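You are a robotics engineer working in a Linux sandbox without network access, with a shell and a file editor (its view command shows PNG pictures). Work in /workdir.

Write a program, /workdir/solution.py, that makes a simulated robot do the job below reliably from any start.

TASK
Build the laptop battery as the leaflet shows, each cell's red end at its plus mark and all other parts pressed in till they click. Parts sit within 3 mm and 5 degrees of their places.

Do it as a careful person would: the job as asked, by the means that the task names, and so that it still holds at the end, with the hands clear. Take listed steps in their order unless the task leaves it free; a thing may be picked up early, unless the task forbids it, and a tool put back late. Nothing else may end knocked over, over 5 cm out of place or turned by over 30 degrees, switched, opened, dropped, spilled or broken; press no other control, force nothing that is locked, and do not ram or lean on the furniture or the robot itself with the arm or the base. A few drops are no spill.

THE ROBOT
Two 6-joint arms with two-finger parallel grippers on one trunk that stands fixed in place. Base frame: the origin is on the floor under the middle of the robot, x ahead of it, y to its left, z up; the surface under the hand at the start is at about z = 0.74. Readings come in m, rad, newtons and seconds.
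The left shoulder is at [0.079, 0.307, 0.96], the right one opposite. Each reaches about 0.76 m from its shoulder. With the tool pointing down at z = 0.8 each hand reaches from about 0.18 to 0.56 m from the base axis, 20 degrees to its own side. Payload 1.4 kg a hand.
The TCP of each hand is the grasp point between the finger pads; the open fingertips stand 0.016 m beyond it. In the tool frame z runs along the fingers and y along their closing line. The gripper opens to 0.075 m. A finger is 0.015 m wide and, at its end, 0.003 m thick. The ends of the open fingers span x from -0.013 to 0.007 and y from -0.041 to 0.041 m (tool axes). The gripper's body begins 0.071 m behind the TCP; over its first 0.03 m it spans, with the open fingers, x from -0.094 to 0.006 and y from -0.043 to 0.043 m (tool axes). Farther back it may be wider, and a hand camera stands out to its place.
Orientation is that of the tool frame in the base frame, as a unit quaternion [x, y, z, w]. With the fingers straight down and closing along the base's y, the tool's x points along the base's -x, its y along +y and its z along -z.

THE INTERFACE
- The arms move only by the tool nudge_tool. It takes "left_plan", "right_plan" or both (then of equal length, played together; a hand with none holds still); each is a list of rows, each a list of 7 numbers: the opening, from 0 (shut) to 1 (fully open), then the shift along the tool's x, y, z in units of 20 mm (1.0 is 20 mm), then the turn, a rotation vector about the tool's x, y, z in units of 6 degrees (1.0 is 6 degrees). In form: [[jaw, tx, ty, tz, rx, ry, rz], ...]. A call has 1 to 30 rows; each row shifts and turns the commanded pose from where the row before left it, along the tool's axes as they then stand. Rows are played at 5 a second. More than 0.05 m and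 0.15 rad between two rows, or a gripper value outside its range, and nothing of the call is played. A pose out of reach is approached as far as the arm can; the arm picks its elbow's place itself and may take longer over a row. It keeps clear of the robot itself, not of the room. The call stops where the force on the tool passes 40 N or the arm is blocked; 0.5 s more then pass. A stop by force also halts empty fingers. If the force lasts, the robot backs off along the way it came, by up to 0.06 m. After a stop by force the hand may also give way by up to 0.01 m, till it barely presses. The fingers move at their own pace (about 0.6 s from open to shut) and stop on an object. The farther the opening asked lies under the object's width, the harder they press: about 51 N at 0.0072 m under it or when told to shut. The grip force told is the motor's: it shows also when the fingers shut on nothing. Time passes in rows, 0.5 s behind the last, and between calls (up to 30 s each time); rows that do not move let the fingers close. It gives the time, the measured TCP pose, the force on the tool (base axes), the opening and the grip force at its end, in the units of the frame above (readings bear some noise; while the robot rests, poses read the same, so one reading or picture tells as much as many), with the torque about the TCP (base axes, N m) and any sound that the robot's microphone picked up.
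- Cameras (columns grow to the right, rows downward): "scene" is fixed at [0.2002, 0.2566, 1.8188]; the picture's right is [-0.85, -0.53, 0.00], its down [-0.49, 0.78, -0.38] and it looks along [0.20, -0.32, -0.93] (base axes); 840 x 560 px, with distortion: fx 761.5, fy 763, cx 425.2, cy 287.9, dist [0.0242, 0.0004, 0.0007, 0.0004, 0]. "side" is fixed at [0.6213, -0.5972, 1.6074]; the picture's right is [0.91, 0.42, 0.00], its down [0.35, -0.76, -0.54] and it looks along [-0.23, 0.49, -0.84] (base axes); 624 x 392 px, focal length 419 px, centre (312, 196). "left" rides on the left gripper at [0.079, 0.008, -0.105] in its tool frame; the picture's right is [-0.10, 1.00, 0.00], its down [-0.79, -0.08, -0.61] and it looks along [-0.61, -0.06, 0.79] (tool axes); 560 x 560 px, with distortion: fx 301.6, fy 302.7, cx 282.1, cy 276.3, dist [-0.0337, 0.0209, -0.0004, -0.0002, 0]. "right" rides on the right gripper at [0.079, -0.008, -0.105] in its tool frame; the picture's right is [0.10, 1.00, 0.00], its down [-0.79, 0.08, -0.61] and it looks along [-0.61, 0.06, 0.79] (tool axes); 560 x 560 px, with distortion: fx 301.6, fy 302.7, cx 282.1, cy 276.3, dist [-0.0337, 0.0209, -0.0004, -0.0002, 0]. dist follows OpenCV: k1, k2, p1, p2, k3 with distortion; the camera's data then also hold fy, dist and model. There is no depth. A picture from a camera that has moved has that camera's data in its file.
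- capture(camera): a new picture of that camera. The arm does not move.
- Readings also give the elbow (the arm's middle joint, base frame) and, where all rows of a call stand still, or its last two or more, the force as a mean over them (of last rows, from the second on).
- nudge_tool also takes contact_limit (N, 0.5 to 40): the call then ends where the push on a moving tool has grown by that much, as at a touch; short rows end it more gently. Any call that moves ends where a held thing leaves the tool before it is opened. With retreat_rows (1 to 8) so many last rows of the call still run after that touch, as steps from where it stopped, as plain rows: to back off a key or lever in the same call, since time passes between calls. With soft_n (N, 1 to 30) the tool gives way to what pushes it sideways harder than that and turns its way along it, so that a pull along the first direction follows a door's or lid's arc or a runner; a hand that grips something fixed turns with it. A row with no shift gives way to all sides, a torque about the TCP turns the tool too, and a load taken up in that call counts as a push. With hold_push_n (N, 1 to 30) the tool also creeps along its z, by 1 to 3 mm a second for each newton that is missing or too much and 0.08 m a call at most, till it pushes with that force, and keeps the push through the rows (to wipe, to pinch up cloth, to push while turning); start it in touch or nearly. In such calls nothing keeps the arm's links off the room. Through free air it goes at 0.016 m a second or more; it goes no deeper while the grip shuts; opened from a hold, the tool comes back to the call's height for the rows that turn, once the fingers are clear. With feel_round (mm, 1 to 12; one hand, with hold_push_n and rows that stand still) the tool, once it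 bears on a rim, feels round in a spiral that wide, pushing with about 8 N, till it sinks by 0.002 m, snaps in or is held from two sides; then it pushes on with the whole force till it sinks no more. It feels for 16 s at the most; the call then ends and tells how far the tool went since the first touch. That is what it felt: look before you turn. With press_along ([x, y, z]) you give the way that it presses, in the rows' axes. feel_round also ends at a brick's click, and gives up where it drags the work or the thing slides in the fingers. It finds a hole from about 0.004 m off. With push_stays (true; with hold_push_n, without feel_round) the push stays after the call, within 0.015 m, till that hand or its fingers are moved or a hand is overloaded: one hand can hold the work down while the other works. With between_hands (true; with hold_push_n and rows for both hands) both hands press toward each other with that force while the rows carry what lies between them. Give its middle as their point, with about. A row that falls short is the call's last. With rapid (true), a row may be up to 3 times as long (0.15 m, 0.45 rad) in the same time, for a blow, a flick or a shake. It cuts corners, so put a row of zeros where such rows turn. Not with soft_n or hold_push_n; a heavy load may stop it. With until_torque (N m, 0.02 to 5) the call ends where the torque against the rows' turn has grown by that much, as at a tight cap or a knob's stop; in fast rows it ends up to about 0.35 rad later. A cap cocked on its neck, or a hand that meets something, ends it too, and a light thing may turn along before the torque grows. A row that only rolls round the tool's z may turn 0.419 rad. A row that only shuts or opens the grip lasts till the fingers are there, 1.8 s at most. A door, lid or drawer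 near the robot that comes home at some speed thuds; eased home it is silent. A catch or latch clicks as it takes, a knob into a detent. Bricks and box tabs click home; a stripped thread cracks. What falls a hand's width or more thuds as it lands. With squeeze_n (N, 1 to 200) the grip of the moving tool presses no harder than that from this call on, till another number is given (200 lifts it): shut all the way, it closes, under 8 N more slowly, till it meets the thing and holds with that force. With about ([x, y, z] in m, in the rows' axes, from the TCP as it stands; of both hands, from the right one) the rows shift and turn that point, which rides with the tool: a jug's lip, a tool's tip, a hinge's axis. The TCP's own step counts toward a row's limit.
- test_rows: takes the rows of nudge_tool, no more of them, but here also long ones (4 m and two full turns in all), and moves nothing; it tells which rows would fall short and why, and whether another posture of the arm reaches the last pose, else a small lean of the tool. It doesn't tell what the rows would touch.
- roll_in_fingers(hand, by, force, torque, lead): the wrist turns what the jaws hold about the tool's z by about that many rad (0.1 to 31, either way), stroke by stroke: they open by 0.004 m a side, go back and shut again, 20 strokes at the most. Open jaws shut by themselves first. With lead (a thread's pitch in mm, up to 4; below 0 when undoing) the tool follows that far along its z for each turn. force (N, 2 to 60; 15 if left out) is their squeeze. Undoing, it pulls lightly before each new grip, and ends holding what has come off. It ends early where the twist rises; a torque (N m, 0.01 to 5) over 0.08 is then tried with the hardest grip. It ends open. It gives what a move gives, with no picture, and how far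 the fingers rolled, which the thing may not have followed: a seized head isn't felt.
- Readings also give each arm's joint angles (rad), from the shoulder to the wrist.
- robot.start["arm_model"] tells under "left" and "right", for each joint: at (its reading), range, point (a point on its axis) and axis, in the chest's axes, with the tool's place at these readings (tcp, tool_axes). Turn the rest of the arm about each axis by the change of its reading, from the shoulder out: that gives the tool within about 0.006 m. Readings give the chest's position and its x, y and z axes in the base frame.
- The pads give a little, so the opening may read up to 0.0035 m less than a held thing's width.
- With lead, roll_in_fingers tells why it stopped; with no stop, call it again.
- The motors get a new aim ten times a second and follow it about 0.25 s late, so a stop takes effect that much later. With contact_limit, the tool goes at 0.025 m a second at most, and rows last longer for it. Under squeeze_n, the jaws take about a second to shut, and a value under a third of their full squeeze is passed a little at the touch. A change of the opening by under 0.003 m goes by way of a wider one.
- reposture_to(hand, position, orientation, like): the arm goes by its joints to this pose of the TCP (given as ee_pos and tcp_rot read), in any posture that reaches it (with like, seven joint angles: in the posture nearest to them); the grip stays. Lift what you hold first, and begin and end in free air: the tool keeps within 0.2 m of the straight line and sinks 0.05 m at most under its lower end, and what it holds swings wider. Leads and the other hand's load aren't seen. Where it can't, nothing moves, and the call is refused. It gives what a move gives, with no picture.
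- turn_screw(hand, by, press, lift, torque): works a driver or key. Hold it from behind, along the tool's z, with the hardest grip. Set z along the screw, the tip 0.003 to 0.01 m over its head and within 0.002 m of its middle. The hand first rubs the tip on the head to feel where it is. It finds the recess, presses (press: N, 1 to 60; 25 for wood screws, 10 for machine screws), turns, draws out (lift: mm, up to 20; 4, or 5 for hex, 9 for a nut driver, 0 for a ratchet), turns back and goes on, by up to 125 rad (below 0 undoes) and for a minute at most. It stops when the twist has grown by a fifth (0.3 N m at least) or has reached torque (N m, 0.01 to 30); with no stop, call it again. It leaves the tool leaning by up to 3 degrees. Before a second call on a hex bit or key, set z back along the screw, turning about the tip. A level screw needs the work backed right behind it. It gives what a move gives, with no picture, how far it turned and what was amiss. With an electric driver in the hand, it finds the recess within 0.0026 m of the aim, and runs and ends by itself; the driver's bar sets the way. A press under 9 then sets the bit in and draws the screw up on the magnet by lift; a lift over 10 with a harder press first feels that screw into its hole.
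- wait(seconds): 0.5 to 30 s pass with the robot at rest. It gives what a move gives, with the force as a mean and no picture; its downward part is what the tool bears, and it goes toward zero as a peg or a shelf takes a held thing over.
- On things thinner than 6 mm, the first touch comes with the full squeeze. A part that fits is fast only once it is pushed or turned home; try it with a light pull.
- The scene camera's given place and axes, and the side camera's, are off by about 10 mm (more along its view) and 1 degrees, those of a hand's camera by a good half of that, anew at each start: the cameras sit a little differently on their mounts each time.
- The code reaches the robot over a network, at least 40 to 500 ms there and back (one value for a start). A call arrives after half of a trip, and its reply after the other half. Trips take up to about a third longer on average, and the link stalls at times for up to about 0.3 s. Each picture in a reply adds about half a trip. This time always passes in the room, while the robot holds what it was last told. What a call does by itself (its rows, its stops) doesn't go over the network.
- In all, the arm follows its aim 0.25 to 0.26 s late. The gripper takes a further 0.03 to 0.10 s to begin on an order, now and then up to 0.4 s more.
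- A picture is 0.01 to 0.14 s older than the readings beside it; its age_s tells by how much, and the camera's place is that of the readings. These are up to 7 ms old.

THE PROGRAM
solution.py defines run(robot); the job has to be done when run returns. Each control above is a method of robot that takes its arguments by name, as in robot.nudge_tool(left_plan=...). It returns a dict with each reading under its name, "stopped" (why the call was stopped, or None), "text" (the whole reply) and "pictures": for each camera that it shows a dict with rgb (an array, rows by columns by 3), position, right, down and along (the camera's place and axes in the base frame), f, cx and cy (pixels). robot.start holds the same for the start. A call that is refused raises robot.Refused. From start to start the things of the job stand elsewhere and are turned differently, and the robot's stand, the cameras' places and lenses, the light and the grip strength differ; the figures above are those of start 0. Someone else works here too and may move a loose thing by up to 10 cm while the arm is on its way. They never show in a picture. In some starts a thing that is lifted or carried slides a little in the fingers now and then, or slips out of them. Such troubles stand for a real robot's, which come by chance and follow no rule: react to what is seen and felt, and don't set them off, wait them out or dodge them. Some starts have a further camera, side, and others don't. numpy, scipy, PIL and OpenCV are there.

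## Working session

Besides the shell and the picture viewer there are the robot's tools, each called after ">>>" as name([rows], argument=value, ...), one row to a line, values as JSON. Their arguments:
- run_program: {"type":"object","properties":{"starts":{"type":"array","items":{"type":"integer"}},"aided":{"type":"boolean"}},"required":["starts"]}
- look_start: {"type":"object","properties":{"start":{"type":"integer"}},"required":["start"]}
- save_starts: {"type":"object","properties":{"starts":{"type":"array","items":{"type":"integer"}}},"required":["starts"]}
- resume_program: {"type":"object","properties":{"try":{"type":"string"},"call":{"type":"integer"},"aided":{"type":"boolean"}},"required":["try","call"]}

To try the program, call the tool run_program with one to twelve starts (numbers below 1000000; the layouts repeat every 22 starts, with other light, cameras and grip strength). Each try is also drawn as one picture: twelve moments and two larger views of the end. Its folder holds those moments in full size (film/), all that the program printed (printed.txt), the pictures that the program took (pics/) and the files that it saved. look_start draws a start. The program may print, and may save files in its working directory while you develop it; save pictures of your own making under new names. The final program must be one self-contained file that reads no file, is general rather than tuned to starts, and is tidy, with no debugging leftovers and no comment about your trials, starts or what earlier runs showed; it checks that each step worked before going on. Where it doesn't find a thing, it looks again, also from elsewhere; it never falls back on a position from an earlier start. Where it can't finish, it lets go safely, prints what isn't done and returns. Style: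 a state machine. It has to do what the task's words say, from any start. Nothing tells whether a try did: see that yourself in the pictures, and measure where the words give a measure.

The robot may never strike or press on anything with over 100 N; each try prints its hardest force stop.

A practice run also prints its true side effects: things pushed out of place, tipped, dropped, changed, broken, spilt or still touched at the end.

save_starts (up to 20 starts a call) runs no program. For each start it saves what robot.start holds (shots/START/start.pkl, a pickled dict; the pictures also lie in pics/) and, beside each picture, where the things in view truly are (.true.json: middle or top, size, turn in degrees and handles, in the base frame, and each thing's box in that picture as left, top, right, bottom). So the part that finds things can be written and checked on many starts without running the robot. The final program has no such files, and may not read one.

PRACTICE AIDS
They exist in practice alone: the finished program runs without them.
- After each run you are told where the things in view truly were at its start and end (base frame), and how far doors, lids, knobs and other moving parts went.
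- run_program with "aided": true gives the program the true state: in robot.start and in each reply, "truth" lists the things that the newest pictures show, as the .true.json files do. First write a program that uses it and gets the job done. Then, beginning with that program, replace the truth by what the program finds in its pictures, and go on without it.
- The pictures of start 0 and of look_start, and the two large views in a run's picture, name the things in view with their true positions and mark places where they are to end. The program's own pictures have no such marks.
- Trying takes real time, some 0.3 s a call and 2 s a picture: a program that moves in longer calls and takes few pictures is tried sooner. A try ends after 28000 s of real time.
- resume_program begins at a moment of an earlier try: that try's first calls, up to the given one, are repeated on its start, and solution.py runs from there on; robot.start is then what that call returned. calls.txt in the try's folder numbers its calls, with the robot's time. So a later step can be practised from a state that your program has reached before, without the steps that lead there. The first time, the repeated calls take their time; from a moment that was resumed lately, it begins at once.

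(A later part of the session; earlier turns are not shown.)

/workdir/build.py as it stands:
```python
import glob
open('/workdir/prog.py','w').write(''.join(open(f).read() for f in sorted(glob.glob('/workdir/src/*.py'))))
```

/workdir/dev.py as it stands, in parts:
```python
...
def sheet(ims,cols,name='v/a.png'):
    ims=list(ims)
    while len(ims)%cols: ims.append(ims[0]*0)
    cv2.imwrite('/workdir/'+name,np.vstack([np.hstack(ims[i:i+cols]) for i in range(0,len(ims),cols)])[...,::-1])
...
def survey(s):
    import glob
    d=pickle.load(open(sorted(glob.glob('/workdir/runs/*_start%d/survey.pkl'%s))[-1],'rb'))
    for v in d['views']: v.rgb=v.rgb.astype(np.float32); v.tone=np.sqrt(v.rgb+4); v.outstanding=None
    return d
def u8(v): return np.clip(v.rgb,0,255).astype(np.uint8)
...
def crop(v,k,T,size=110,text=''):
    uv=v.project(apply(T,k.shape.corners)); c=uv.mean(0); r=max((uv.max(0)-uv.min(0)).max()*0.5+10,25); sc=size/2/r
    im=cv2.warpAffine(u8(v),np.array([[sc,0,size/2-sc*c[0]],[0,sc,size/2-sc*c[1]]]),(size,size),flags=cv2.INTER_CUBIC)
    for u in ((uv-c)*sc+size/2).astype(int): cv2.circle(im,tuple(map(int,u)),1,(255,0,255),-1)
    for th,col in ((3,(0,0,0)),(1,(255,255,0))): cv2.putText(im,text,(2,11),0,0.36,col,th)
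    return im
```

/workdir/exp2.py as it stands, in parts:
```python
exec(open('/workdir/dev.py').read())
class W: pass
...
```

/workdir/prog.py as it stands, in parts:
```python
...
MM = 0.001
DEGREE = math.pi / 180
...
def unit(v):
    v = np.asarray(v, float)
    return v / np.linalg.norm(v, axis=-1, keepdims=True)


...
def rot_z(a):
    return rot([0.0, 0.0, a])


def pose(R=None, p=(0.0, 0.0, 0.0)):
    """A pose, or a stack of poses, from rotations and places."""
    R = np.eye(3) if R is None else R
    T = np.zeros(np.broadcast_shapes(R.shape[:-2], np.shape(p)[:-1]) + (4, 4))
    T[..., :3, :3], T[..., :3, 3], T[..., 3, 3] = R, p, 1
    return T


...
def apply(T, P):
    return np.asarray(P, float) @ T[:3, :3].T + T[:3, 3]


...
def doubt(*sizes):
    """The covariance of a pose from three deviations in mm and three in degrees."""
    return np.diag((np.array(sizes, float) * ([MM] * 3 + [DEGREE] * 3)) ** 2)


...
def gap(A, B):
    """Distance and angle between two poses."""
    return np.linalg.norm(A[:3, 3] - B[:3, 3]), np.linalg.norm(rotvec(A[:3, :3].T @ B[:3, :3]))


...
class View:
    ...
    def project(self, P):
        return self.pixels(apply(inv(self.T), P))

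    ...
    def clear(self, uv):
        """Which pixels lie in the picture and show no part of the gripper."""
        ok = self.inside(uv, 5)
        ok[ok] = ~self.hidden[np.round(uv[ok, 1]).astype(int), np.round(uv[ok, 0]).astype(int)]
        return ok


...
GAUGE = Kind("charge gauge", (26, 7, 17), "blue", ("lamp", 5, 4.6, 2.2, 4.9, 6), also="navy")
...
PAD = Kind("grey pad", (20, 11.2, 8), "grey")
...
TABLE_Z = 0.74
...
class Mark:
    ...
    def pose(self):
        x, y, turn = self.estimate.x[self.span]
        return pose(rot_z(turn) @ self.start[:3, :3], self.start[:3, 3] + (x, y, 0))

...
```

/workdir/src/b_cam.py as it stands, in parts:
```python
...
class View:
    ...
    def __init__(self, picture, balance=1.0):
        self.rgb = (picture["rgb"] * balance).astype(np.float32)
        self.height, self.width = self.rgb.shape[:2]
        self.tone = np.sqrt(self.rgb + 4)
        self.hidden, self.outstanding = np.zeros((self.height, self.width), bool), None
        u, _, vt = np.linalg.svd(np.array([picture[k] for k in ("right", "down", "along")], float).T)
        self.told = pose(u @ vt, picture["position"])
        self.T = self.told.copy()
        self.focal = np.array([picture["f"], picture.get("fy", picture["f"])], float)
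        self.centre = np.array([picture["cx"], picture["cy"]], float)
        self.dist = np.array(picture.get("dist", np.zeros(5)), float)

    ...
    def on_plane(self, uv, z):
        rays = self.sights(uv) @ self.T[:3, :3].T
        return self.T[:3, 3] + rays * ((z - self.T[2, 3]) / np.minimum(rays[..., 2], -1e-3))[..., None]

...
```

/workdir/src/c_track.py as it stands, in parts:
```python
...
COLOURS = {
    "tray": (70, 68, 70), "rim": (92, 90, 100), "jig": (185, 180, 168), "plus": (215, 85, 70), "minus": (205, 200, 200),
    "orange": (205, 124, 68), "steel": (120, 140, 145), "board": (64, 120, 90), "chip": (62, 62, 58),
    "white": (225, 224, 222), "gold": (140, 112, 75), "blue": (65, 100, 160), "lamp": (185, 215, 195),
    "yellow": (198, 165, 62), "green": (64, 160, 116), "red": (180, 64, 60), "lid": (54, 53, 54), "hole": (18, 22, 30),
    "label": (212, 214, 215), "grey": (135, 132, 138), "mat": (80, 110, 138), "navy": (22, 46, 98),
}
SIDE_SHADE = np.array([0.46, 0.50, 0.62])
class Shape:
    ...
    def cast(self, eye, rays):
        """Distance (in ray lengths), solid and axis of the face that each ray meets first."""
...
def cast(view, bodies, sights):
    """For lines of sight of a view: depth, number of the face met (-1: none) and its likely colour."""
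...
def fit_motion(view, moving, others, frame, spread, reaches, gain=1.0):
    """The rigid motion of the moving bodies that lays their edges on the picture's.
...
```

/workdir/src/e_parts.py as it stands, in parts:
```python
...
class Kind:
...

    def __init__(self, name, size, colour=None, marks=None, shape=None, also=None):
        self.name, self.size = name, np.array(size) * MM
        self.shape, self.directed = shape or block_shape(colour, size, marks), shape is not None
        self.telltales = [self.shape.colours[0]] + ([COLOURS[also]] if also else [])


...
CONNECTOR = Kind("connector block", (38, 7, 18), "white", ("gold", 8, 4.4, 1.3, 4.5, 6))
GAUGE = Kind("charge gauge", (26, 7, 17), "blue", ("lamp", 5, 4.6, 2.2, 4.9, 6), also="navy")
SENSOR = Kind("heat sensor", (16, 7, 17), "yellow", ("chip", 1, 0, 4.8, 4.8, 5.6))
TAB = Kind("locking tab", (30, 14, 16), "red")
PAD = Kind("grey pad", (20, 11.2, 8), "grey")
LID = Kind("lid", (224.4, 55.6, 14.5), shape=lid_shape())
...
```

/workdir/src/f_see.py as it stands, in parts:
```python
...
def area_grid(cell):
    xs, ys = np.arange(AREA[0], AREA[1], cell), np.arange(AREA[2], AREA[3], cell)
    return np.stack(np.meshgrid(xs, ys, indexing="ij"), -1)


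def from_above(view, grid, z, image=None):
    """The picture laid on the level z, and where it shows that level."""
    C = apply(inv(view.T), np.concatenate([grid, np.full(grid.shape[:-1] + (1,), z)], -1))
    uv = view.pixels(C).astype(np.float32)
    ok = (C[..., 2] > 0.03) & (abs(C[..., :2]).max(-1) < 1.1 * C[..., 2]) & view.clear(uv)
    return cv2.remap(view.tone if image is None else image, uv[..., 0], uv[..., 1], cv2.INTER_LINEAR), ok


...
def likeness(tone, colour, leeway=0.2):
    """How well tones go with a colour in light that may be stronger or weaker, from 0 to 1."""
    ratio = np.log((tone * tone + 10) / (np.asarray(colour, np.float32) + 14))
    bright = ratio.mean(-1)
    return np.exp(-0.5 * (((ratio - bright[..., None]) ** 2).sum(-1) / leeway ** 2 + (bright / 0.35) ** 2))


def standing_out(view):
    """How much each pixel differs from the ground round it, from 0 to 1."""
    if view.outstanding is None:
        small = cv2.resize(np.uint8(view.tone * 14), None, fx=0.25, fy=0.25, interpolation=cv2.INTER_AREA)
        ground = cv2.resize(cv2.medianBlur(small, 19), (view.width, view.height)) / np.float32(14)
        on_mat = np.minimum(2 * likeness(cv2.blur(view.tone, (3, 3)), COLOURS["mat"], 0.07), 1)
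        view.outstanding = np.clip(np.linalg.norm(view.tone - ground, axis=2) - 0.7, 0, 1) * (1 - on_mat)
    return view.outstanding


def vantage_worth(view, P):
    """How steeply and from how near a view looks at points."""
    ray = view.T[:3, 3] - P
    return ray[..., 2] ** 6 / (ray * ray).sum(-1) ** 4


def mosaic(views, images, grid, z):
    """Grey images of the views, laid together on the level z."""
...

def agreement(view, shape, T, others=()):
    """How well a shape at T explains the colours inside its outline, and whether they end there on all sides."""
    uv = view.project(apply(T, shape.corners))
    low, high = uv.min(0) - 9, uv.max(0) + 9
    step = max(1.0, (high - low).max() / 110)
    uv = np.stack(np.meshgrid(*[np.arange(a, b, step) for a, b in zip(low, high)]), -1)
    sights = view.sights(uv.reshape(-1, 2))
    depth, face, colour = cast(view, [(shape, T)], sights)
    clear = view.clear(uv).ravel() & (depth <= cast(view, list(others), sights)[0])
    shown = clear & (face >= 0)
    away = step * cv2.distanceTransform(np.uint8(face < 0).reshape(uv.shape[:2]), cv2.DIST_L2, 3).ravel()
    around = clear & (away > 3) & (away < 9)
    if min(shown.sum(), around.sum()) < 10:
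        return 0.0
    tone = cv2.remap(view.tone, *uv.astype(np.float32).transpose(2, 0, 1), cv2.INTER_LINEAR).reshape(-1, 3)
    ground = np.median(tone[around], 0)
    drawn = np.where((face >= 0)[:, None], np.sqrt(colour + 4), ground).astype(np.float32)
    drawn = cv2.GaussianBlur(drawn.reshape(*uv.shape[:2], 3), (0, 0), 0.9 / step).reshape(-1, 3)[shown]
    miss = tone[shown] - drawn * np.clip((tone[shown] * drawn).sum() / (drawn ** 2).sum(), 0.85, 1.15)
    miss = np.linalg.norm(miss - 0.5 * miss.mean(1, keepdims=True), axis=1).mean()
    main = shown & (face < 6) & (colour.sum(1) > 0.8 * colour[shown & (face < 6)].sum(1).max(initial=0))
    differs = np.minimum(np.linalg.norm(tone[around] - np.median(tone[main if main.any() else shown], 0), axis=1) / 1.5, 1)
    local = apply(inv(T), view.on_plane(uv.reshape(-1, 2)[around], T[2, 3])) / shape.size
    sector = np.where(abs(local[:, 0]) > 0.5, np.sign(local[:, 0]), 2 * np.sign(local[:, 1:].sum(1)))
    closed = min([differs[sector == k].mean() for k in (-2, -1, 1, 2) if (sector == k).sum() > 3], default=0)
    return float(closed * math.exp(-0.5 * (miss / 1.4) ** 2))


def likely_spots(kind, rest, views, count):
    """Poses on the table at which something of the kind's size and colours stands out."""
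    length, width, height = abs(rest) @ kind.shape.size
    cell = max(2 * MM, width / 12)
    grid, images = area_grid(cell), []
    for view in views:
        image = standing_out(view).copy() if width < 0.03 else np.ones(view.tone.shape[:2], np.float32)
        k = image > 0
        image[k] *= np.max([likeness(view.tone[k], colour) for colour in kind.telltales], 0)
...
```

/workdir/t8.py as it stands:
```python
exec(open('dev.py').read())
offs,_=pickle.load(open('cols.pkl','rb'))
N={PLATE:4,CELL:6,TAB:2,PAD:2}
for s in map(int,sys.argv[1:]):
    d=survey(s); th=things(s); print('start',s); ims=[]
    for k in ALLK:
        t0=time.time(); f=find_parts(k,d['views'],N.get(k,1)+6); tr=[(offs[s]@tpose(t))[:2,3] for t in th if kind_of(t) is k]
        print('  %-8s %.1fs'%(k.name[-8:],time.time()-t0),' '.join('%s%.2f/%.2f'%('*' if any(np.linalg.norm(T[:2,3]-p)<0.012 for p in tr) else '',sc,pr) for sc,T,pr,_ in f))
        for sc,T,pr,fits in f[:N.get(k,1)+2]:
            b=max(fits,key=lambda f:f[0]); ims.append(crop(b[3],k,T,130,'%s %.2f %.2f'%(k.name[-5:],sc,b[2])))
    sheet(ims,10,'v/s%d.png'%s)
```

View /workdir/v/a.png

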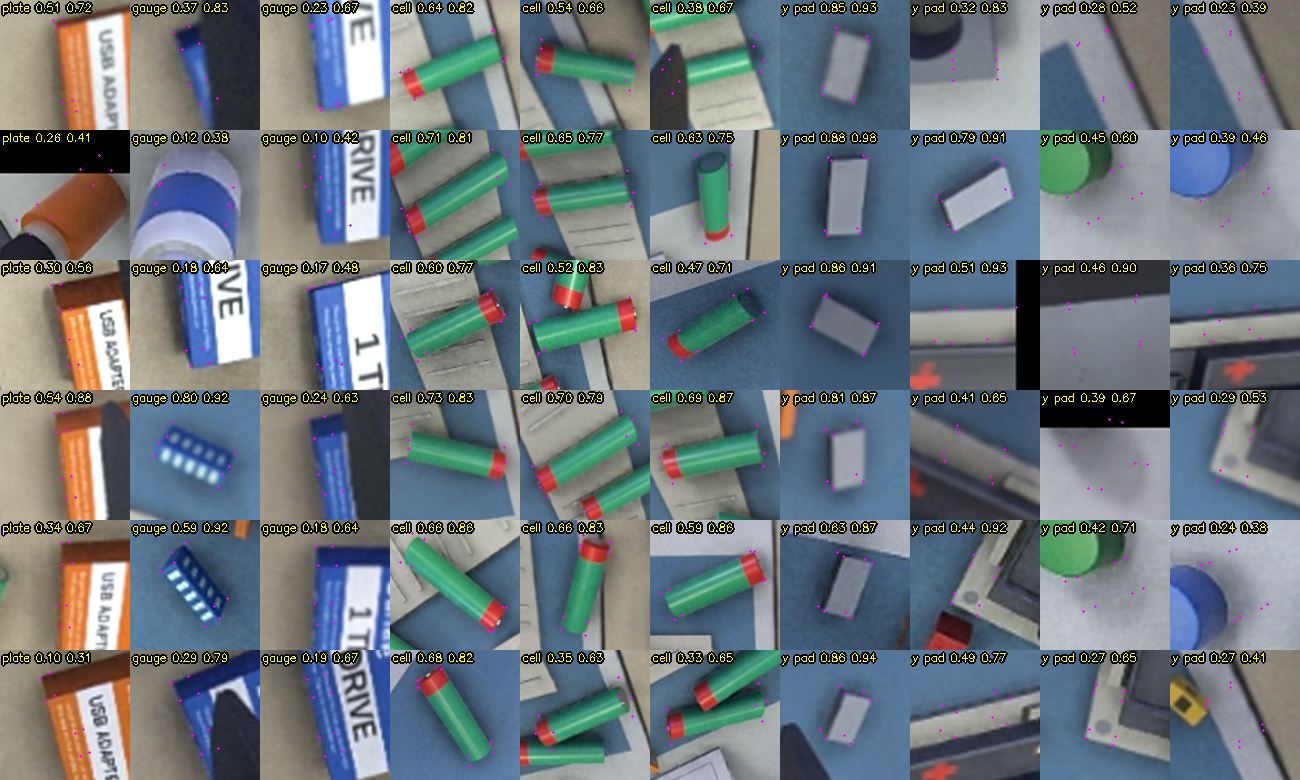

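```bash
cd /workdir; export OMP_NUM_THREADS=1; cat > t9.py <<'E'
exec(open('dev.py').read())
ims=[]
for s in (9,16):
  d=survey(s)
  for kind in (PAD,GAUGE):
    images=[standing_out(v)*np.max([likeness(v.tone,c) for c in kind.telltales],0) for v in d['views']]
    top=mosaic(d['views'],images,area_grid(0.002),TABLE_Z+kind.size[2])
    ims.append(cv2.resize(np.uint8(255*top[::-1,::-1]),None,fx=1.3,fy=1.3)[...,None].repeat(3,2))
sheet(ims,2)
E
python t9.py
```

```text
(no output)
```

View /workdir/v/a.png

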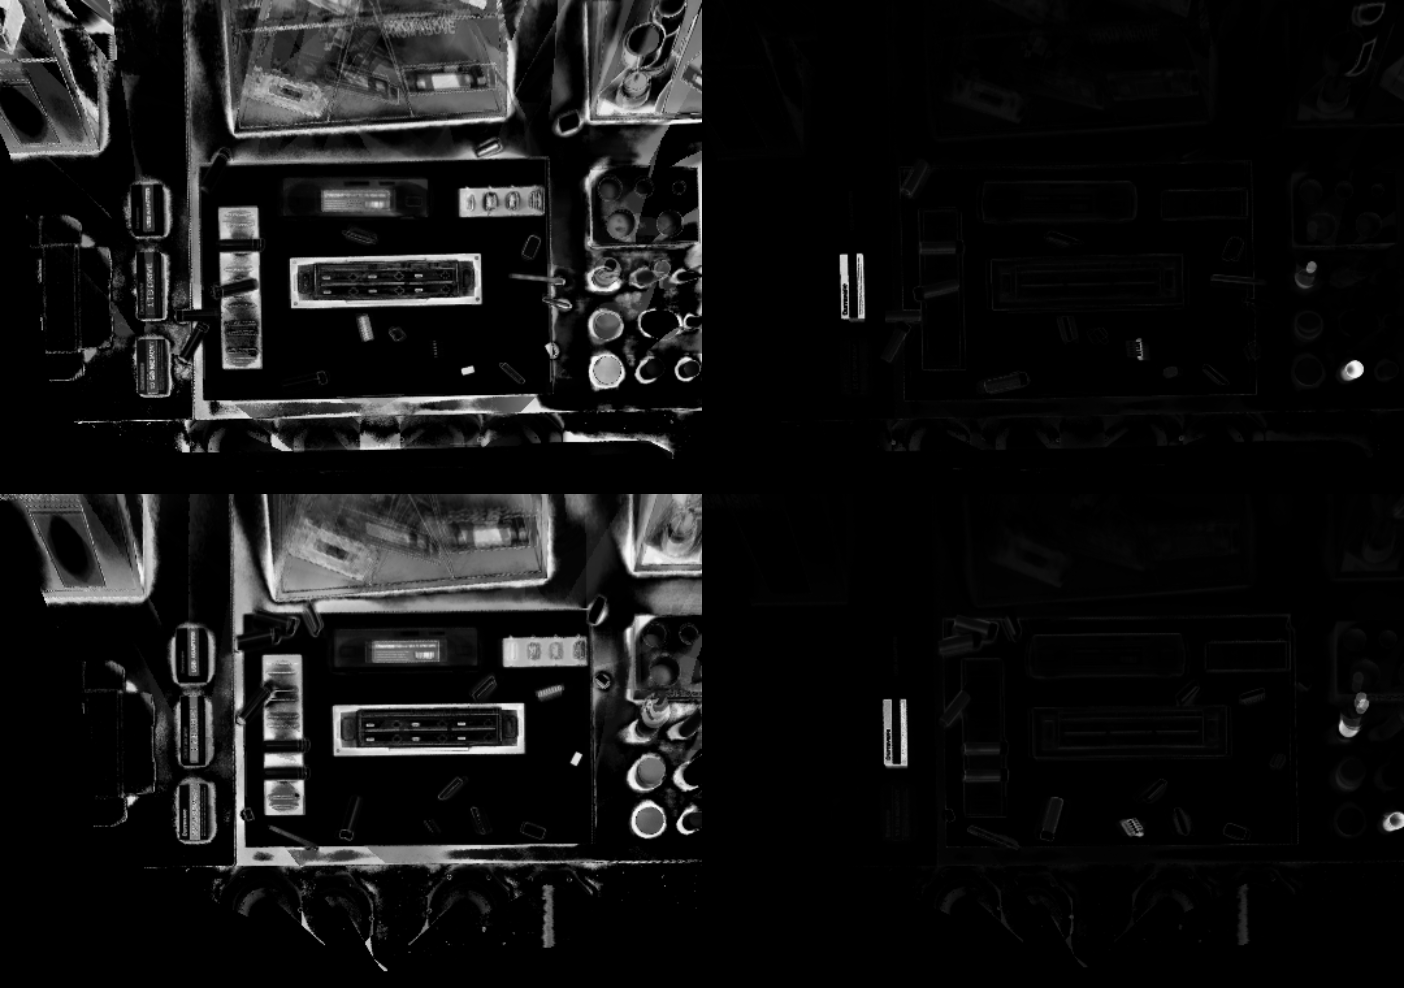

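```bash
cd /workdir; export OMP_NUM_THREADS=1; cat > t9.py <<'E'
exec(open('dev.py').read())
ims=[]
for s,(px,py) in ((16,(603,680-494)),(9,(553,351))):
  d=survey(s); g=area_grid(0.002)[::-1,::-1]; p=g[int(py/1.3),int(px/1.3)]; T=pose(None,[*p,TABLE_Z+0.004]); print(p)
  vs=sorted([v for v in d['views'] if v.clear(v.project(apply(T,PAD.shape.corners))).all()],key=lambda v:-vantage_worth(v,T[:3,3]))
  row=[crop(v,PAD,T,220,'%.1f'%vantage_worth(v,T[:3,3])) for v in vs[:5]]
  ims+=row+[row[0]*0]*(5-len(row))
sheet(ims,5)
E
python t9.py
```

```text
[ 0.572 -0.368]
[ 0.318 -0.292]
```

View /workdir/v/a.png

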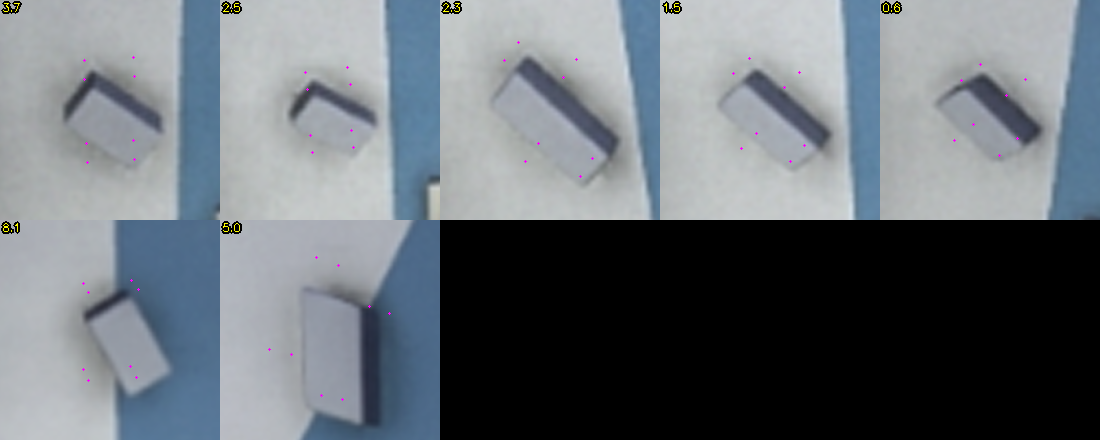

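```bash
cd /workdir; export OMP_NUM_THREADS=1; python - <<'E'
p='/workdir/src/f_see.py'; s=open(p).read()
a=s.index('def agreement('); b=s.index('def likely_spots(')
s=s[:a]+'''def agreement(view, shape, T, others=()):
    """How well a shape at T explains the colours inside its outline, and how sharp that outline is on all sides."""
    uv = view.project(apply(T, shape.corners))
    low, high = uv.min(0) - 6, uv.max(0) + 6
    step = max(1.0, (high - low).max() / 120)
    uv = np.stack(np.meshgrid(*[np.arange(a, b, step) for a, b in zip(low, high)]), -1).astype(np.float32)
    sights = view.sights(uv.reshape(-1, 2))
    depth, face, colour = (a.reshape(uv.shape[:2] + a.shape[1:]) for a in cast(view, [(shape, T)], sights))
    clear = view.clear(uv) & (depth <= cast(view, list(others), sights)[0].reshape(depth.shape))
    body = cv2.GaussianBlur(np.float32(face >= 0), (0, 0), 1.2)
    shown, rim = clear & (face >= 0), clear & (abs(body - 0.5) < 0.2)
    if min(shown.sum(), rim.sum()) < 10:
        return 0.0

    def tones(at):
        return cv2.remap(view.tone, *at.astype(np.float32).T[:, :, None], cv2.INTER_LINEAR)[:, 0]

    outward = -unit(np.stack(np.gradient(body)[::-1], -1)[rim] + 1e-9)
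    profile = np.array([tones(uv[rim] + k * outward) for k in range(-3, 4)])
    drawn = np.where((face >= 0)[..., None], np.sqrt(colour + 4), np.median(profile[-1], 0)).astype(np.float32)
    drawn, seen = cv2.GaussianBlur(drawn, (0, 0), 0.9 / step)[shown], tones(uv[shown])
    miss = seen - drawn * np.clip((seen * drawn).sum() / (drawn ** 2).sum(), 0.85, 1.15)
    miss = np.linalg.norm(miss - 0.5 * miss.mean(1, keepdims=True), axis=1).mean()
    sharp = np.minimum(np.linalg.norm(profile[3:] - profile[:-3], axis=2).max(0) / 1.2, 1)
    along = unit(np.diff(view.project(apply(T, [(-MM, 0, 0), (MM, 0, 0)])), axis=0)[0])
    sector = np.round(np.angle((outward @ [1, 1j]) / complex(*along)) / (math.pi / 2)) % 4
    closed = sorted(np.median(sharp[sector == k]) if (sector == k).sum() > 2 else 0.7 for k in range(4))
    return float(np.mean(closed[:2]) * closed[0] ** 0.3 * math.exp(-0.5 * (miss / 1.4) ** 2))


'''+s[b:]
open(p,'w').write(s)
p='/workdir/src/e_parts.py'; s=open(p).read()
s=s.replace('''(20, 11.2, 8), "grey")''','''(20, 11.2, 8), "grey", also="slate")''')
open(p,'w').write(s)
p='/workdir/src/c_track.py'; s=open(p).read()
s=s.replace('"navy": (22, 46, 98),','"navy": (22, 46, 98),\n    "slate": (60, 64, 84),').replace('"grey": (135, 132, 138)','"grey": (136, 137, 146)')
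open(p,'w').write(s)
E
sed -i 's/N.get(k,1)+6/N.get(k,1)+(30 if k is PAD else 14)/; s/for sc,T,pr,_ in f))/for sc,T,pr,_ in f[:N.get(k,1)+3]))/' t8.py
python t8.py 1 5 9 > a.txt & python t8.py 11 13 16 > b.txt; wait; cat a.txt b.txt | cut -c1-110; cat > t9.py <<'E'
import cv2,numpy as np
ims=[cv2.imread('/workdir/v/s%d.png'%s) for s in (1,5,9,11,13,16)]
def tile(im,i): return im[i//10*130:i//10*130+130,i%10*130:i%10*130+130]
cv2.imwrite('/workdir/v/a.png',np.vstack([np.hstack([tile(im,i) for i in (4,12,13,21,22,23,33,34,35,36)]) for im in ims]))
E
python t9.py
```

```text
start 1
  ct plate 2.9s *0.90/0.57 *0.79/0.52 *0.74/0.50 *0.63/0.53 0.58/0.54 0.21/0.54 0.20/0.25
  on board 3.3s *0.59/0.24 0.20/0.70 0.17/0.47 0.10/0.18
  or block 2.5s *0.64/0.70 0.31/0.44 0.26/0.56 0.20/0.46
  ge gauge 2.0s 0.37/0.25 0.31/0.40 0.25/0.28 0.21/0.48
  t sensor 2.0s *0.81/0.39 0.26/0.19 0.23/0.19 0.12/0.17
  cell     3.7s *0.79/0.61 *0.70/0.55 *0.69/0.55 *0.64/0.60 *0.54/0.54 *0.33/0.54 0.09/0.16 0.06/0.23 0.06/0.2
  lid      5.0s *0.79/0.43 0.07/0.16 0.05/0.13 0.03/0.24
  king tab 2.0s 0.95/0.75 *0.83/0.62 0.29/0.18 0.09/0.23 0.07/0.23
  grey pad 2.2s 0.87/0.85 0.56/0.57 0.24/0.43 0.20/0.45 0.18/0.52
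start 5
  ct plate 3.0s *0.92/0.62 *0.85/0.50 *0.83/0.56 *0.68/0.67 0.18/0.50 0.14/0.30 0.12/0.30
  on board 3.7s *0.75/0.52 0.17/0.52 0.07/0.19 0.07/0.21
  or block 2.8s *0.66/0.71 0.19/0.41 0.16/0.57 0.14/0.40
  ge gauge 2.3s *0.26/0.29 0.12/0.59 0.12/0.43 0.11/0.44
  t sensor 2.1s *0.84/0.40 0.20/0.23 0.20/0.29 0.19/0.19
  cell     5.0s *0.74/0.64 *0.72/0.56 *0.68/0.56 *0.66/0.55 *0.63/0.70 *0.59/0.56 0.09/0.26 0.08/0.18 0.06/0.1
  lid      4.9s *0.87/0.40 0.05/0.18 0.03/0.22 0.01/0.14
  king tab 2.7s *0.88/0.78 0.87/0.63 0.15/0.21 0.06/0.17 0.04/0.21
  grey pad 3.5s 0.91/0.86 0.83/0.80 0.45/0.48 0.44/0.43 0.43/0.47
start 9
  ct plate 3.7s *0.85/0.59 *0.75/0.47 *0.73/0.62 *0.66/0.45 0.36/0.47 0.20/0.45 0.16/0.27
  on board 3.3s *0.79/0.43 0.16/0.53 0.08/0.40 0.07/0.18
  or block 2.6s *0.80/0.75 0.16/0.46 0.13/0.52 0.12/0.41
  ge gauge 2.5s *0.69/0.23 0.21/0.49 0.19/0.48 0.16/0.50
  t sensor 2.1s *0.75/0.35 0.18/0.17 0.17/0.17 0.16/0.18
  cell     3.8s *0.80/0.63 *0.65/0.59 *0.60/0.58 *0.57/0.51 *0.52/0.57 *0.40/0.49 0.13/0.17 0.08/0.26 0.08/0.2
  lid      5.1s *0.86/0.37 0.10/0.15 0.02/0.13 0.02/0.15
  king tab 2.1s *0.91/0.75 0.82/0.48 0.21/0.18 0.05/0.26 0.04/0.32
  grey pad 2.9s 0.93/0.53 0.88/0.77 0.56/0.44 0.32/0.44 0.30/0.45
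start 11
  ct plate 3.3s *0.86/0.66 *0.76/0.58 *0.72/0.63 0.67/0.50 *0.65/0.60 0.28/0.51 0.15/0.41
  on board 3.0s *0.71/0.36 0.13/0.67 0.12/0.31 0.10/0.28
  or block 2.3s *0.69/0.48 0.18/0.41 0.18/0.44 0.11/0.50
  ge gauge 2.7s *0.84/0.49 0.23/0.57 0.15/0.41 0.12/0.51
  t sensor 2.1s *0.77/0.41 0.29/0.17 0.17/0.15 0.14/0.20
  cell     3.6s *0.78/0.61 *0.75/0.65 *0.73/0.61 *0.73/0.61 *0.69/0.60 *0.66/0.60 0.11/0.20 0.07/0.23 0.05/0.2
  lid      4.5s *0.84/0.41 0.04/0.21 0.01/0.19 0.01/0.17
  king tab 2.2s *0.94/0.71 0.93/0.83 0.27/0.22 0.10/0.17 0.08/0.36
  grey pad 2.5s 0.84/0.84 0.37/0.43 0.32/0.56 0.31/0.44 0.29/0.48
start 13
  ct plate 3.8s *0.87/0.57 *0.81/0.54 *0.81/0.64 *0.50/0.60 0.41/0.52 0.19/0.34 0.15/0.22
  on board 3.3s *0.95/0.45 0.32/0.57 0.12/0.35 0.07/0.26
  or block 2.9s *0.76/0.76 0.23/0.46 0.14/0.42 0.13/0.55
  ge gauge 2.6s *0.69/0.41 0.19/0.48 0.18/0.50 0.17/0.50
  t sensor 2.1s *0.78/0.43 0.22/0.21 0.21/0.16 0.20/0.23
  cell     4.2s *0.71/0.64 *0.71/0.59 *0.71/0.54 *0.66/0.58 *0.66/0.61 *0.47/0.53 0.14/0.19 0.09/0.26 0.03/0.1
  lid      5.3s *0.88/0.43 0.05/0.21 0.02/0.19 0.02/0.15
  king tab 2.5s 0.94/0.83 *0.92/0.77 0.22/0.20 0.15/0.18 0.09/0.23
  grey pad 2.8s 0.83/0.61 0.52/0.49 0.43/0.53 0.40/0.55 0.40/0.56
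start 16
  ct plate 4.6s *0.91/0.53 *0.87/0.58 *0.86/0.65 *0.83/0.56 0.13/0.43 0.09/0.22 0.09/0.20
  on board 5.0s *0.72/0.42 0.14/0.69 0.13/0.45 0.10/0.26
  or block 3.3s *0.85/0.73 0.41/0.38 0.33/0.41 0.16/0.42
  ge gauge 3.1s 0.31/0.24 0.26/0.49 0.21/0.49 0.16/0.45
  t sensor 2.2s *0.66/0.45 0.29/0.18 0.20/0.14 0.19/0.14
  cell     4.4s *0.81/0.56 *0.75/0.55 *0.68/0.57 *0.68/0.60 *0.38/0.50 *0.38/0.54 0.07/0.22 *0.07/0.14 0.06/0.
  lid      5.2s *0.87/0.40 0.05/0.20 0.02/0.18 0.01/0.22
  king tab 2.2s 0.91/0.73 *0.89/0.71 0.07/0.22 0.04/0.26 0.03/0.19
  grey pad 2.6s 0.91/0.86 0.24/0.43 0.21/0.55 0.20/0.55 0.19/0.48
```

```bash
cd /workdir; export OMP_NUM_THREADS=1; python - <<'E'
p='/workdir/src/f_see.py'; s=open(p).read()
a=s.index('def standing_out('); b=s.index('def vantage_worth(')
s=s[:a]+'''def standing_out(view):
    """How much each pixel differs from the ground round it, from 0 to 1."""
    on_mat = np.minimum(2 * likeness(cv2.blur(view.tone, (3, 3)), COLOURS["mat"], 0.07), 1)
    return np.clip(np.linalg.norm(view.tone - view.ground, axis=2) - 0.7, 0, 1) * (1 - on_mat)


'''+s[b:]
a=s.index('def likely_spots(')
s=s[:a]+'''def likely_spots(shape, rest, views, count):
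    """Poses on the table at which something of the shape's size and colour stands out."""
    length, width, height = abs(rest) @ shape.size
    cell = max(2 * MM, width / 12)
    grid, images = area_grid(cell), []
    for view in views:
        image = standing_out(view) if width < 0.03 else np.ones(view.tone.shape[:2], np.float32)
        k = image > 0
        image[k] *= np.maximum(*(likeness(view.tone[k], shape.colours[0] * shade) for shade in (1, SIDE_SHADE)))
        images.append(image)
    top = mosaic(views, images, grid, TABLE_Z + 0.7 * height)
    span = np.arange(-round(0.6 * length / cell) - 8, round(0.6 * length / cell) + 9) * cell
    yaws, scores = np.arange(0, 180, 180 / max(8, length / 0.004)) * DEGREE, []
    for yaw in yaws:
        local = np.stack(np.meshgrid(span, span, indexing="ij"), -1) @ rot_z(yaw)[:2, :2]
        beyond = abs(local) - (length / 2, max(width / 2, 5 * MM))
        masks = [np.clip(0.5 - beyond.max(2) / cell, 0, 1)]
        masks += [(abs(beyond[..., k] - 10 * MM) < 4 * MM) & (beyond[..., 1 - k] < MM) & (s * local[..., k] > 0)
                  for k in (0, 1) for s in (-1, 1)]
        inside, *sides = (cv2.filter2D(top, -1, mask / mask.sum()) for mask in masks)
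        scores.append(inside - 0.6 * np.max(sides, 0) - 0.6 * np.mean(sides, 0))
    scores, spots = np.array(scores).reshape(len(yaws), -1), []
    best, places = scores.max(0), grid.reshape(-1, 2)
    while len(spots) < count and best.max() > 0.05:
        k = best.argmax()
        R = rot_z(yaws[scores[:, k].argmax()])
        spots.append(pose(R @ rest, (*places[k], TABLE_Z + height / 2)))
        best[(abs((places - places[k]) @ R[:2, :2]) < (0.7 * length, 0.6 * width + 6 * MM)).all(1)] = 0
    return spots


def match_part(view, kind, T, reach, turns):
    """The pose within reach of T, turned by one of some angles, whose drawing is most like the picture; how like it is."""
    middle = view.project(T[:3, 3])
    pixel = gap(view.T, T)[0] / view.focal[0]
    step = max(1.0, kind.size[0] / 50 / pixel)
    half, slack = int(0.6 * np.linalg.norm(kind.size) / pixel / step) + 2, int(reach / pixel / step) + 1
    span = np.arange(-half - slack, half + slack + 1) * step
    uv = (middle + np.stack(np.meshgrid(span, span), -1)).astype(np.float32)
    seen, ground = (cv2.remap(image, uv[..., 0], uv[..., 1], cv2.INTER_LINEAR) for image in (view.tone, view.ground))
    clear = np.float32(view.clear(uv))
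    standing = clear * np.minimum(((seen - ground) ** 2).sum(2), 16)
    layers = clear[..., None] * np.dstack([(seen * seen).sum(2), -2 * seen, clear])
    sights, best = view.sights(uv[slack:-slack, slack:-slack].reshape(-1, 2)), (-np.inf, T)
    for turn in turns:
        U = pose(rot_z(turn * DEGREE) @ T[:3, :3], T[:3, 3])
        _, face, colour = cast(view, [(kind.shape, U)], sights)
        body = np.float32(face >= 0).reshape(2 * half + 1, -1)
        drawn = cv2.GaussianBlur(np.float32(np.sqrt(colour + 4)).reshape(*body.shape, 3) * body[..., None], (3, 3), 0.8)
        drawn *= (body / (cv2.GaussianBlur(body, (3, 3), 0.8) + 1e-6))[..., None]
        pattern = np.dstack([body, drawn, (drawn * drawn).sum(2)])
        miss = sum(cv2.matchTemplate(layers[..., k], pattern[..., k], cv2.TM_CCORR) for k in range(5))
        score = (cv2.matchTemplate(standing, body, cv2.TM_CCORR) - 0.5 * miss) / max(body.sum(), 1)
        row, column = np.unravel_index(score.argmax(), score.shape)
        if score.max() > best[0]:
            best = score.max(), pose(U[:3, :3], view.on_plane(uv[half + row, half + column], T[2, 3]))
    return best


def fit_part(view, kind, T):
    """A part's pose near T in a picture, and how sure that is."""
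    M, share, _ = fit_motion(view, [(kind.shape, T)], [], pose(None, T[:3, 3]), doubt(3, 3, 1, 1, 1, 6), [6, 3, 2])
    return share * agreement(view, kind.shape, M @ T), M @ T, share, view


def best_views(views, shape, T):
    """The views that show a shape at T well, the best first."""
    showing = [(vantage_worth(view, T[:3, 3]) * view.clear(view.project(apply(T, shape.points[::4]))).mean() ** 6, view)
               for view in views]
    return [view for worth, view in sorted(showing, key=lambda s: -s[0]) if worth > 0.15]


def find_parts(kind, views, count, rest=np.eye(3)):
    """Where parts of a kind seem to lie, with how sure that is, the surest first."""
    turns = np.arange(0, 180, 15) if kind.size[0] < 0.035 else np.array([-6, 0, 6])
    turns, rough, found = np.r_[turns, turns + 180] if kind.directed else turns, [], []
    for T in likely_spots(kind.shape, rest, views, count + int(0.9 / kind.size[0])):
        for view in best_views(views, kind.shape, T)[:1]:
            score, T = match_part(view, kind, T, 8 * MM, turns)
            rough.append(fit_part(view, kind, T))
    for first in sorted(rough, key=lambda fit: -fit[0])[:count + 4]:
        T = first[1]
        fits = [first] + [fit_part(view, kind, match_part(view, kind, T, 5 * MM, [0])[1])
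                          for view in best_views(views, kind.shape, T)[:4] if view is not first[3]]
        if all(gap(T, other[1])[0] > 8 * MM for other in found):
            found.append((np.mean([fit[0] for fit in fits]), T, 0, fits))
    return sorted(found, key=lambda f: -f[0])
'''
open(p,'w').write(s)
p='/workdir/src/e_parts.py'; s=open(p).read()
s=s.replace(', also="slate"','').replace(', also="navy"','').replace(', also=None','').replace('''        self.telltales = [self.shape.colours[0]] + ([COLOURS[also]] if also else [])
''','')
open(p,'w').write(s)
p='/workdir/src/c_track.py'; s=open(p).read()
s=s.replace(' "navy": (22, 46, 98),\n    "slate": (60, 64, 84),','')
open(p,'w').write(s)
p='/workdir/src/b_cam.py'; s=open(p).read()
s=s.replace('''        self.hidden, self.outstanding = np.zeros((self.height, self.width), bool), None
''','''        small = cv2.resize(np.uint8(np.minimum(self.tone * 14, 255)), None, fx=0.25, fy=0.25, interpolation=cv2.INTER_AREA)
        self.ground = cv2.resize(cv2.medianBlur(small, 19), (self.width, self.height)) / np.float32(14)
        self.hidden = np.zeros((self.height, self.width), bool)
''')
open(p,'w').write(s)
p='/workdir/dev.py'; s=open(p).read()
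s=s.replace("v.outstanding=None\n","v.ground=cv2.resize(cv2.medianBlur(cv2.resize(np.uint8(np.minimum(v.tone*14,255)),None,fx=.25,fy=.25,interpolation=cv2.INTER_AREA),19),(v.width,v.height))/np.float32(14)\n")
open(p,'w').write(s)
E
sed -i 's/N.get(k,1)+(30 if k is PAD else 14)/N.get(k,1)/; s/%s%.2f\/%.2f/%s%.2f(%d)/; s/,sc,pr) for sc,T,pr,_ in/,sc,len(_)) for sc,T,pr,_ in/' t8.py
python t8.py 1 5 9 > a.txt & python t8.py 11 13 16 > b.txt; wait; cat a.txt b.txt | cut -c1-110; python t9.py
```

```text
start 1
  ct plate 3.3s *0.86(4) *0.72(4) *0.63(4) *0.60(4) 0.44(3) 0.42(3) 0.22(1)
  on board 3.5s *0.60(2) 0.52(1) 0.14(1) 0.08(4)
  or block 2.8s *0.60(3) 0.42(2) 0.28(2) 0.19(2)
  ge gauge 3.6s *0.73(4) 0.33(1) 0.32(2) 0.18(1)
  t sensor 4.1s *0.73(4) 0.24(4) 0.22(4) 0.15(2)
  cell     3.6s *0.63(4) *0.59(4) *0.56(4) *0.56(3) *0.54(2) *0.53(4) 0.06(2) 0.02(4) 0.01(2)
  lid      2.5s *0.74(4) 0.03(1) 0.01(3) 0.01(3)
  king tab 3.4s 0.89(4) *0.79(4) 0.28(1) 0.11(2) 0.05(1)
  grey pad 3.8s 0.84(4) 0.54(4) 0.28(4) 0.27(2) 0.25(4)
start 5
  ct plate 2.9s *0.90(4) *0.83(4) *0.81(3) *0.63(4) 0.34(4) 0.20(4) 0.19(2)
  on board 3.2s *0.67(4) 0.53(1) 0.09(2) 0.08(4)
  or block 3.0s *0.55(4) 0.30(2) 0.15(1) 0.07(2)
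  ge gauge 3.7s *0.67(4) 0.31(1) 0.26(1) 0.17(1)
  t sensor 3.9s *0.75(3) 0.20(4) 0.19(4)
  cell     3.4s *0.84(4) *0.70(4) *0.65(3) *0.64(4) *0.61(4) *0.60(4) 0.07(2) 0.05(2) 0.05(4)
  lid      1.9s *0.86(4) 0.14(4) 0.03(1) 0.00(2)
  king tab 3.3s *0.86(4) 0.82(4) 0.29(2) 0.15(2) 0.14(1)
  grey pad 3.5s 0.87(4) 0.82(3) 0.47(3) 0.45(4) 0.40(3)
start 9
  ct plate 2.8s *0.77(4) *0.73(4) *0.71(3) *0.65(2) 0.22(3) 0.13(2) 0.13(3)
  on board 3.2s *0.75(3) 0.58(1) 0.09(2) 0.09(4)
  or block 2.7s *0.62(4) 0.16(1) 0.14(1) 0.13(1)
  ge gauge 3.6s *0.67(4) 0.29(2) 0.25(3)
  t sensor 3.8s *0.73(4) 0.22(3) 0.15(3) 0.13(2)
  cell     3.4s *0.72(4) *0.61(4) *0.60(2) *0.58(4) *0.57(2) *0.48(3) 0.08(2) 0.05(2) 0.05(2)
  lid      1.8s *0.83(4) 0.01(3) 0.00(1) 0.00(2)
  king tab 3.2s *0.89(4) 0.75(4) 0.16(2) 0.10(2) 0.05(1)
  grey pad 3.4s 0.85(3) 0.83(3) 0.56(4) 0.56(4) 0.38(4)Traceback (most recent call last):
  File "/workdir/t8.py", line 1, in <module>
    exec(open('dev.py').read())
    ~~~~^^^^^^^^^^^^^^^^^^^^^^^
  File "<string>", line 4, in <module>
NameError: name 'np' is not defined
```

```bash
cd /workdir; export OMP_NUM_THREADS=1; cat build.py; cat > build.py <<'E'
import glob as _g, os as _o
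_t=''.join(open(f).read() for f in sorted(_g.glob('/workdir/src/*.py')))
if not _o.path.exists('/workdir/prog.py') or open('/workdir/prog.py').read()!=_t:
    open('/workdir/prog.%d.tmp'%_o.getpid(),'w').write(_t); _o.replace('/workdir/prog.%d.tmp'%_o.getpid(),'/workdir/prog.py')
E
python t8.py 11 13 > a.txt & python t8.py 16 > b.txt; wait; cat a.txt b.txt | cut -c1-110; cat > t9.py <<'E'
import cv2,numpy as np
ims=[cv2.imread('/workdir/v/s%d.png'%s) for s in (1,5,9,11,13,16)]
def tile(im,i): return im[i//10*130:i//10*130+130,i%10*130:i%10*130+130]
cv2.imwrite('/workdir/v/a.png',np.vstack([np.hstack([tile(im,i) for i in (4,7,10,22,23,32,33,34,35,36)]) for im in ims]))
E
python t9.py
```

```text
import glob
open('/workdir/prog.py','w').write(''.join(open(f).read() for f in sorted(glob.glob('/workdir/src/*.py'))))
start 11
  ct plate 3.0s *0.80(4) *0.72(4) *0.69(3) 0.62(3) *0.57(4) 0.37(3) 0.26(2)
  on board 3.0s *0.70(1) 0.57(1) 0.12(1) 0.07(3)
  or block 2.7s *0.61(3) 0.33(2) 0.15(1) 0.14(1)
  ge gauge 4.0s *0.80(4) *0.66(4) 0.32(2) 0.28(2)
  t sensor 4.3s *0.75(4) 0.26(4) 0.20(4)
  cell     3.7s *0.76(3) *0.76(4) *0.68(4) *0.67(4) *0.64(4) *0.63(4) 0.11(1) 0.06(2) 0.05(4)
  lid      1.9s *0.83(4) 0.11(4) 0.00(2) 0.00(1)
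  king tab 3.6s *0.90(3) 0.89(4) 0.27(2) 0.14(2) 0.10(1)
  grey pad 4.3s 0.77(4) 0.67(4) 0.49(4) 0.38(2) 0.37(4)
start 13
  ct plate 3.1s *0.79(4) *0.77(4) *0.72(4) *0.49(4) 0.41(4) 0.33(4) 0.32(3)
  on board 3.1s *0.95(1) 0.10(1) 0.07(1) 0.05(4)
  or block 3.0s *0.69(4) 0.30(4) 0.28(1) 0.25(3)
  ge gauge 4.1s *0.71(4) 0.26(2) 0.15(3)
  t sensor 4.9s *0.76(4) 0.18(4)
  cell     4.4s *0.70(4) *0.69(1) *0.68(4) *0.67(3) *0.67(4) *0.66(4) 0.15(1) 0.08(2) 0.02(1)
  lid      1.9s *0.86(4) 0.03(1) 0.00(1)
  king tab 3.5s 0.92(4) *0.92(4) *0.71(4) 0.22(2) 0.11(2)
  grey pad 3.8s 0.86(4) 0.59(4) 0.37(4) 0.31(4) 0.30(4)
start 16
  ct plate 3.2s *0.86(4) *0.84(4) *0.82(4) *0.81(3) *0.66(4) 0.34(4) *0.34(3)
  on board 3.1s *0.70(2) 0.43(1) 0.14(3) 0.06(4)
  or block 3.0s *0.82(4) 0.25(2) 0.17(2) 0.16(3)
  ge gauge 3.7s *0.68(4) 0.44(1) 0.30(2) 0.28(2)
  t sensor 3.9s *0.67(2) 0.29(4)
  cell     3.7s *0.72(4) *0.66(4) *0.63(4) *0.62(4) *0.55(4) *0.28(4) 0.17(1) 0.06(2) 0.04(4)
  lid      2.1s *0.87(4) 0.14(4) 0.01(1) 0.01(4)
  king tab 3.4s 0.90(4) *0.88(3) 0.28(3) 0.15(2) 0.08(2)
  grey pad 3.7s 0.87(4) 0.56(4) 0.40(4) 0.26(4) 0.23(4)
```

View /workdir/v/a.png

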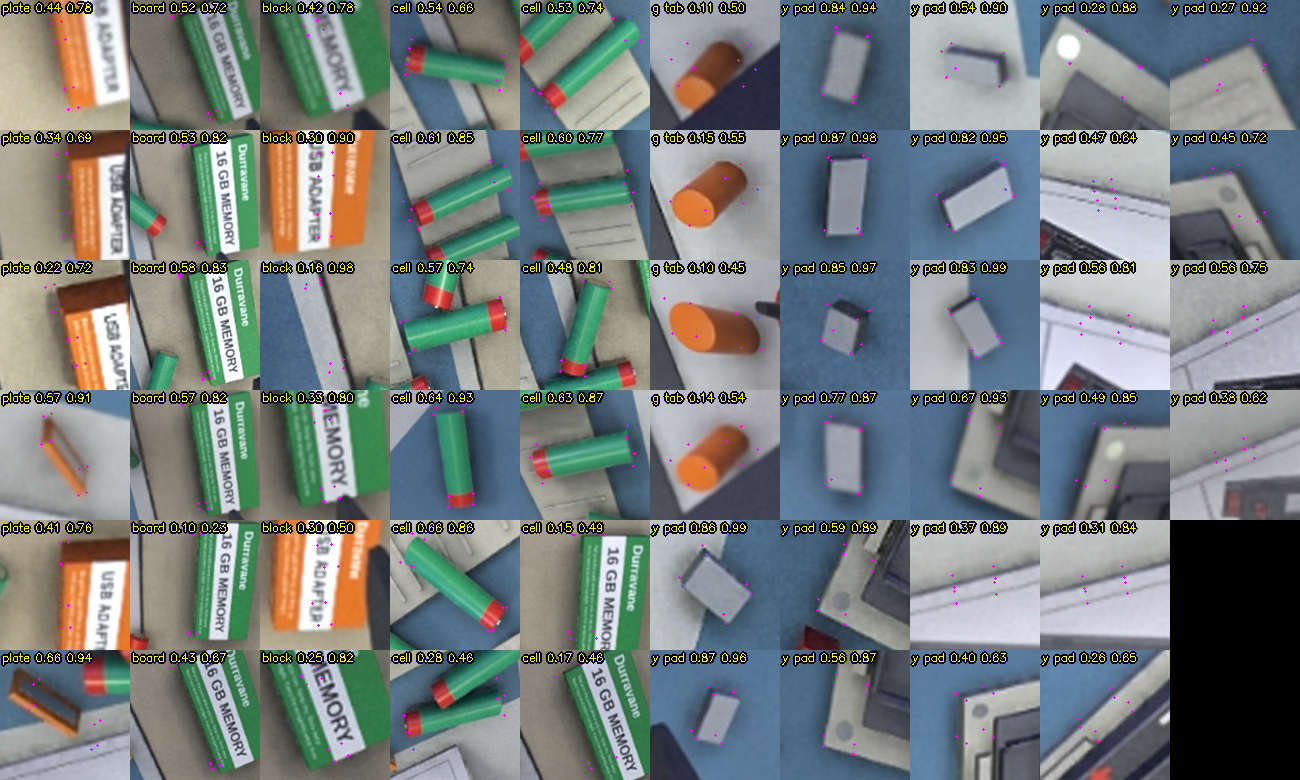

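```bash
cd /workdir; export OMP_NUM_THREADS=1; cat > t9.py <<'E'
exec(open('dev.py').read())
def plain_ground(view):
    soft=cv2.GaussianBlur(view.tone,(0,0),1.3)
    slope=np.linalg.norm(np.dstack([cv2.Sobel(soft,-1,1,0),cv2.Sobel(soft,-1,0,1)]),axis=2)/8
    smooth=cv2.erode(np.uint8((slope<0.2)&~view.hidden),np.ones((3,3),np.uint8))
    n,label,stats,_=cv2.connectedComponentsWithStats(smooth,connectivity=4)
    mat=likeness(soft,COLOURS['mat'],0.1)>0.25
    ground=np.zeros(label.shape,bool); near=cv2.dilate(cv2.erode(np.uint8(mat),np.ones((7,7),np.uint8)),np.ones((25,25),np.uint8))>0
    for k in np.nonzero(stats[1:,4]>300)[0]+1:
        m=label==k; c=np.median(view.rgb[m],0)
        pale=c.min()>0.65*c.max() and c.mean()>105
        if mat[m].mean()>0.5 or pale and ((near&m).sum()>60 or c[0]>1.08*c[2] and m.sum()>1500): ground|=m
    return cv2.dilate(np.uint8(ground),np.ones((7,7),np.uint8)).astype(np.float32)
ims=[]
s=int(sys.argv[1]); d=survey(s); masks=[plain_ground(v) for v in d['views']]
for v,m in zip(d['views'],masks):
    im=u8(v).copy(); im[m>0]=im[m>0]*0.5+[120,0,120]; ims.append(cv2.resize(im,(300,300)))
grid=area_grid(0.005); H=np.zeros(grid.shape[:2])
for z in np.arange(0,0.2,0.005):
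    free=0; seen=0
    for v,m in zip(d['views'],masks):
        top,ok=from_above(v,grid,TABLE_Z+z,m); free=free+top*ok; seen=seen+ok
    H[(free<0.5)&(seen>0)&(H>=z-1e-6)]=z+0.005
hm=cv2.applyColorMap(np.uint8(H[::-1,::-1]/0.2*255),cv2.COLORMAP_TURBO)[...,::-1]
top=np.vstack([np.hstack(ims[i:i+4]) for i in (0,4,12)])
cv2.imwrite('v/a.png',np.hstack([top[:,:900],cv2.resize(np.rot90(hm),(640,900),interpolation=0)])[...,::-1])
E
python t9.py 13
```

```text
(no output)
```

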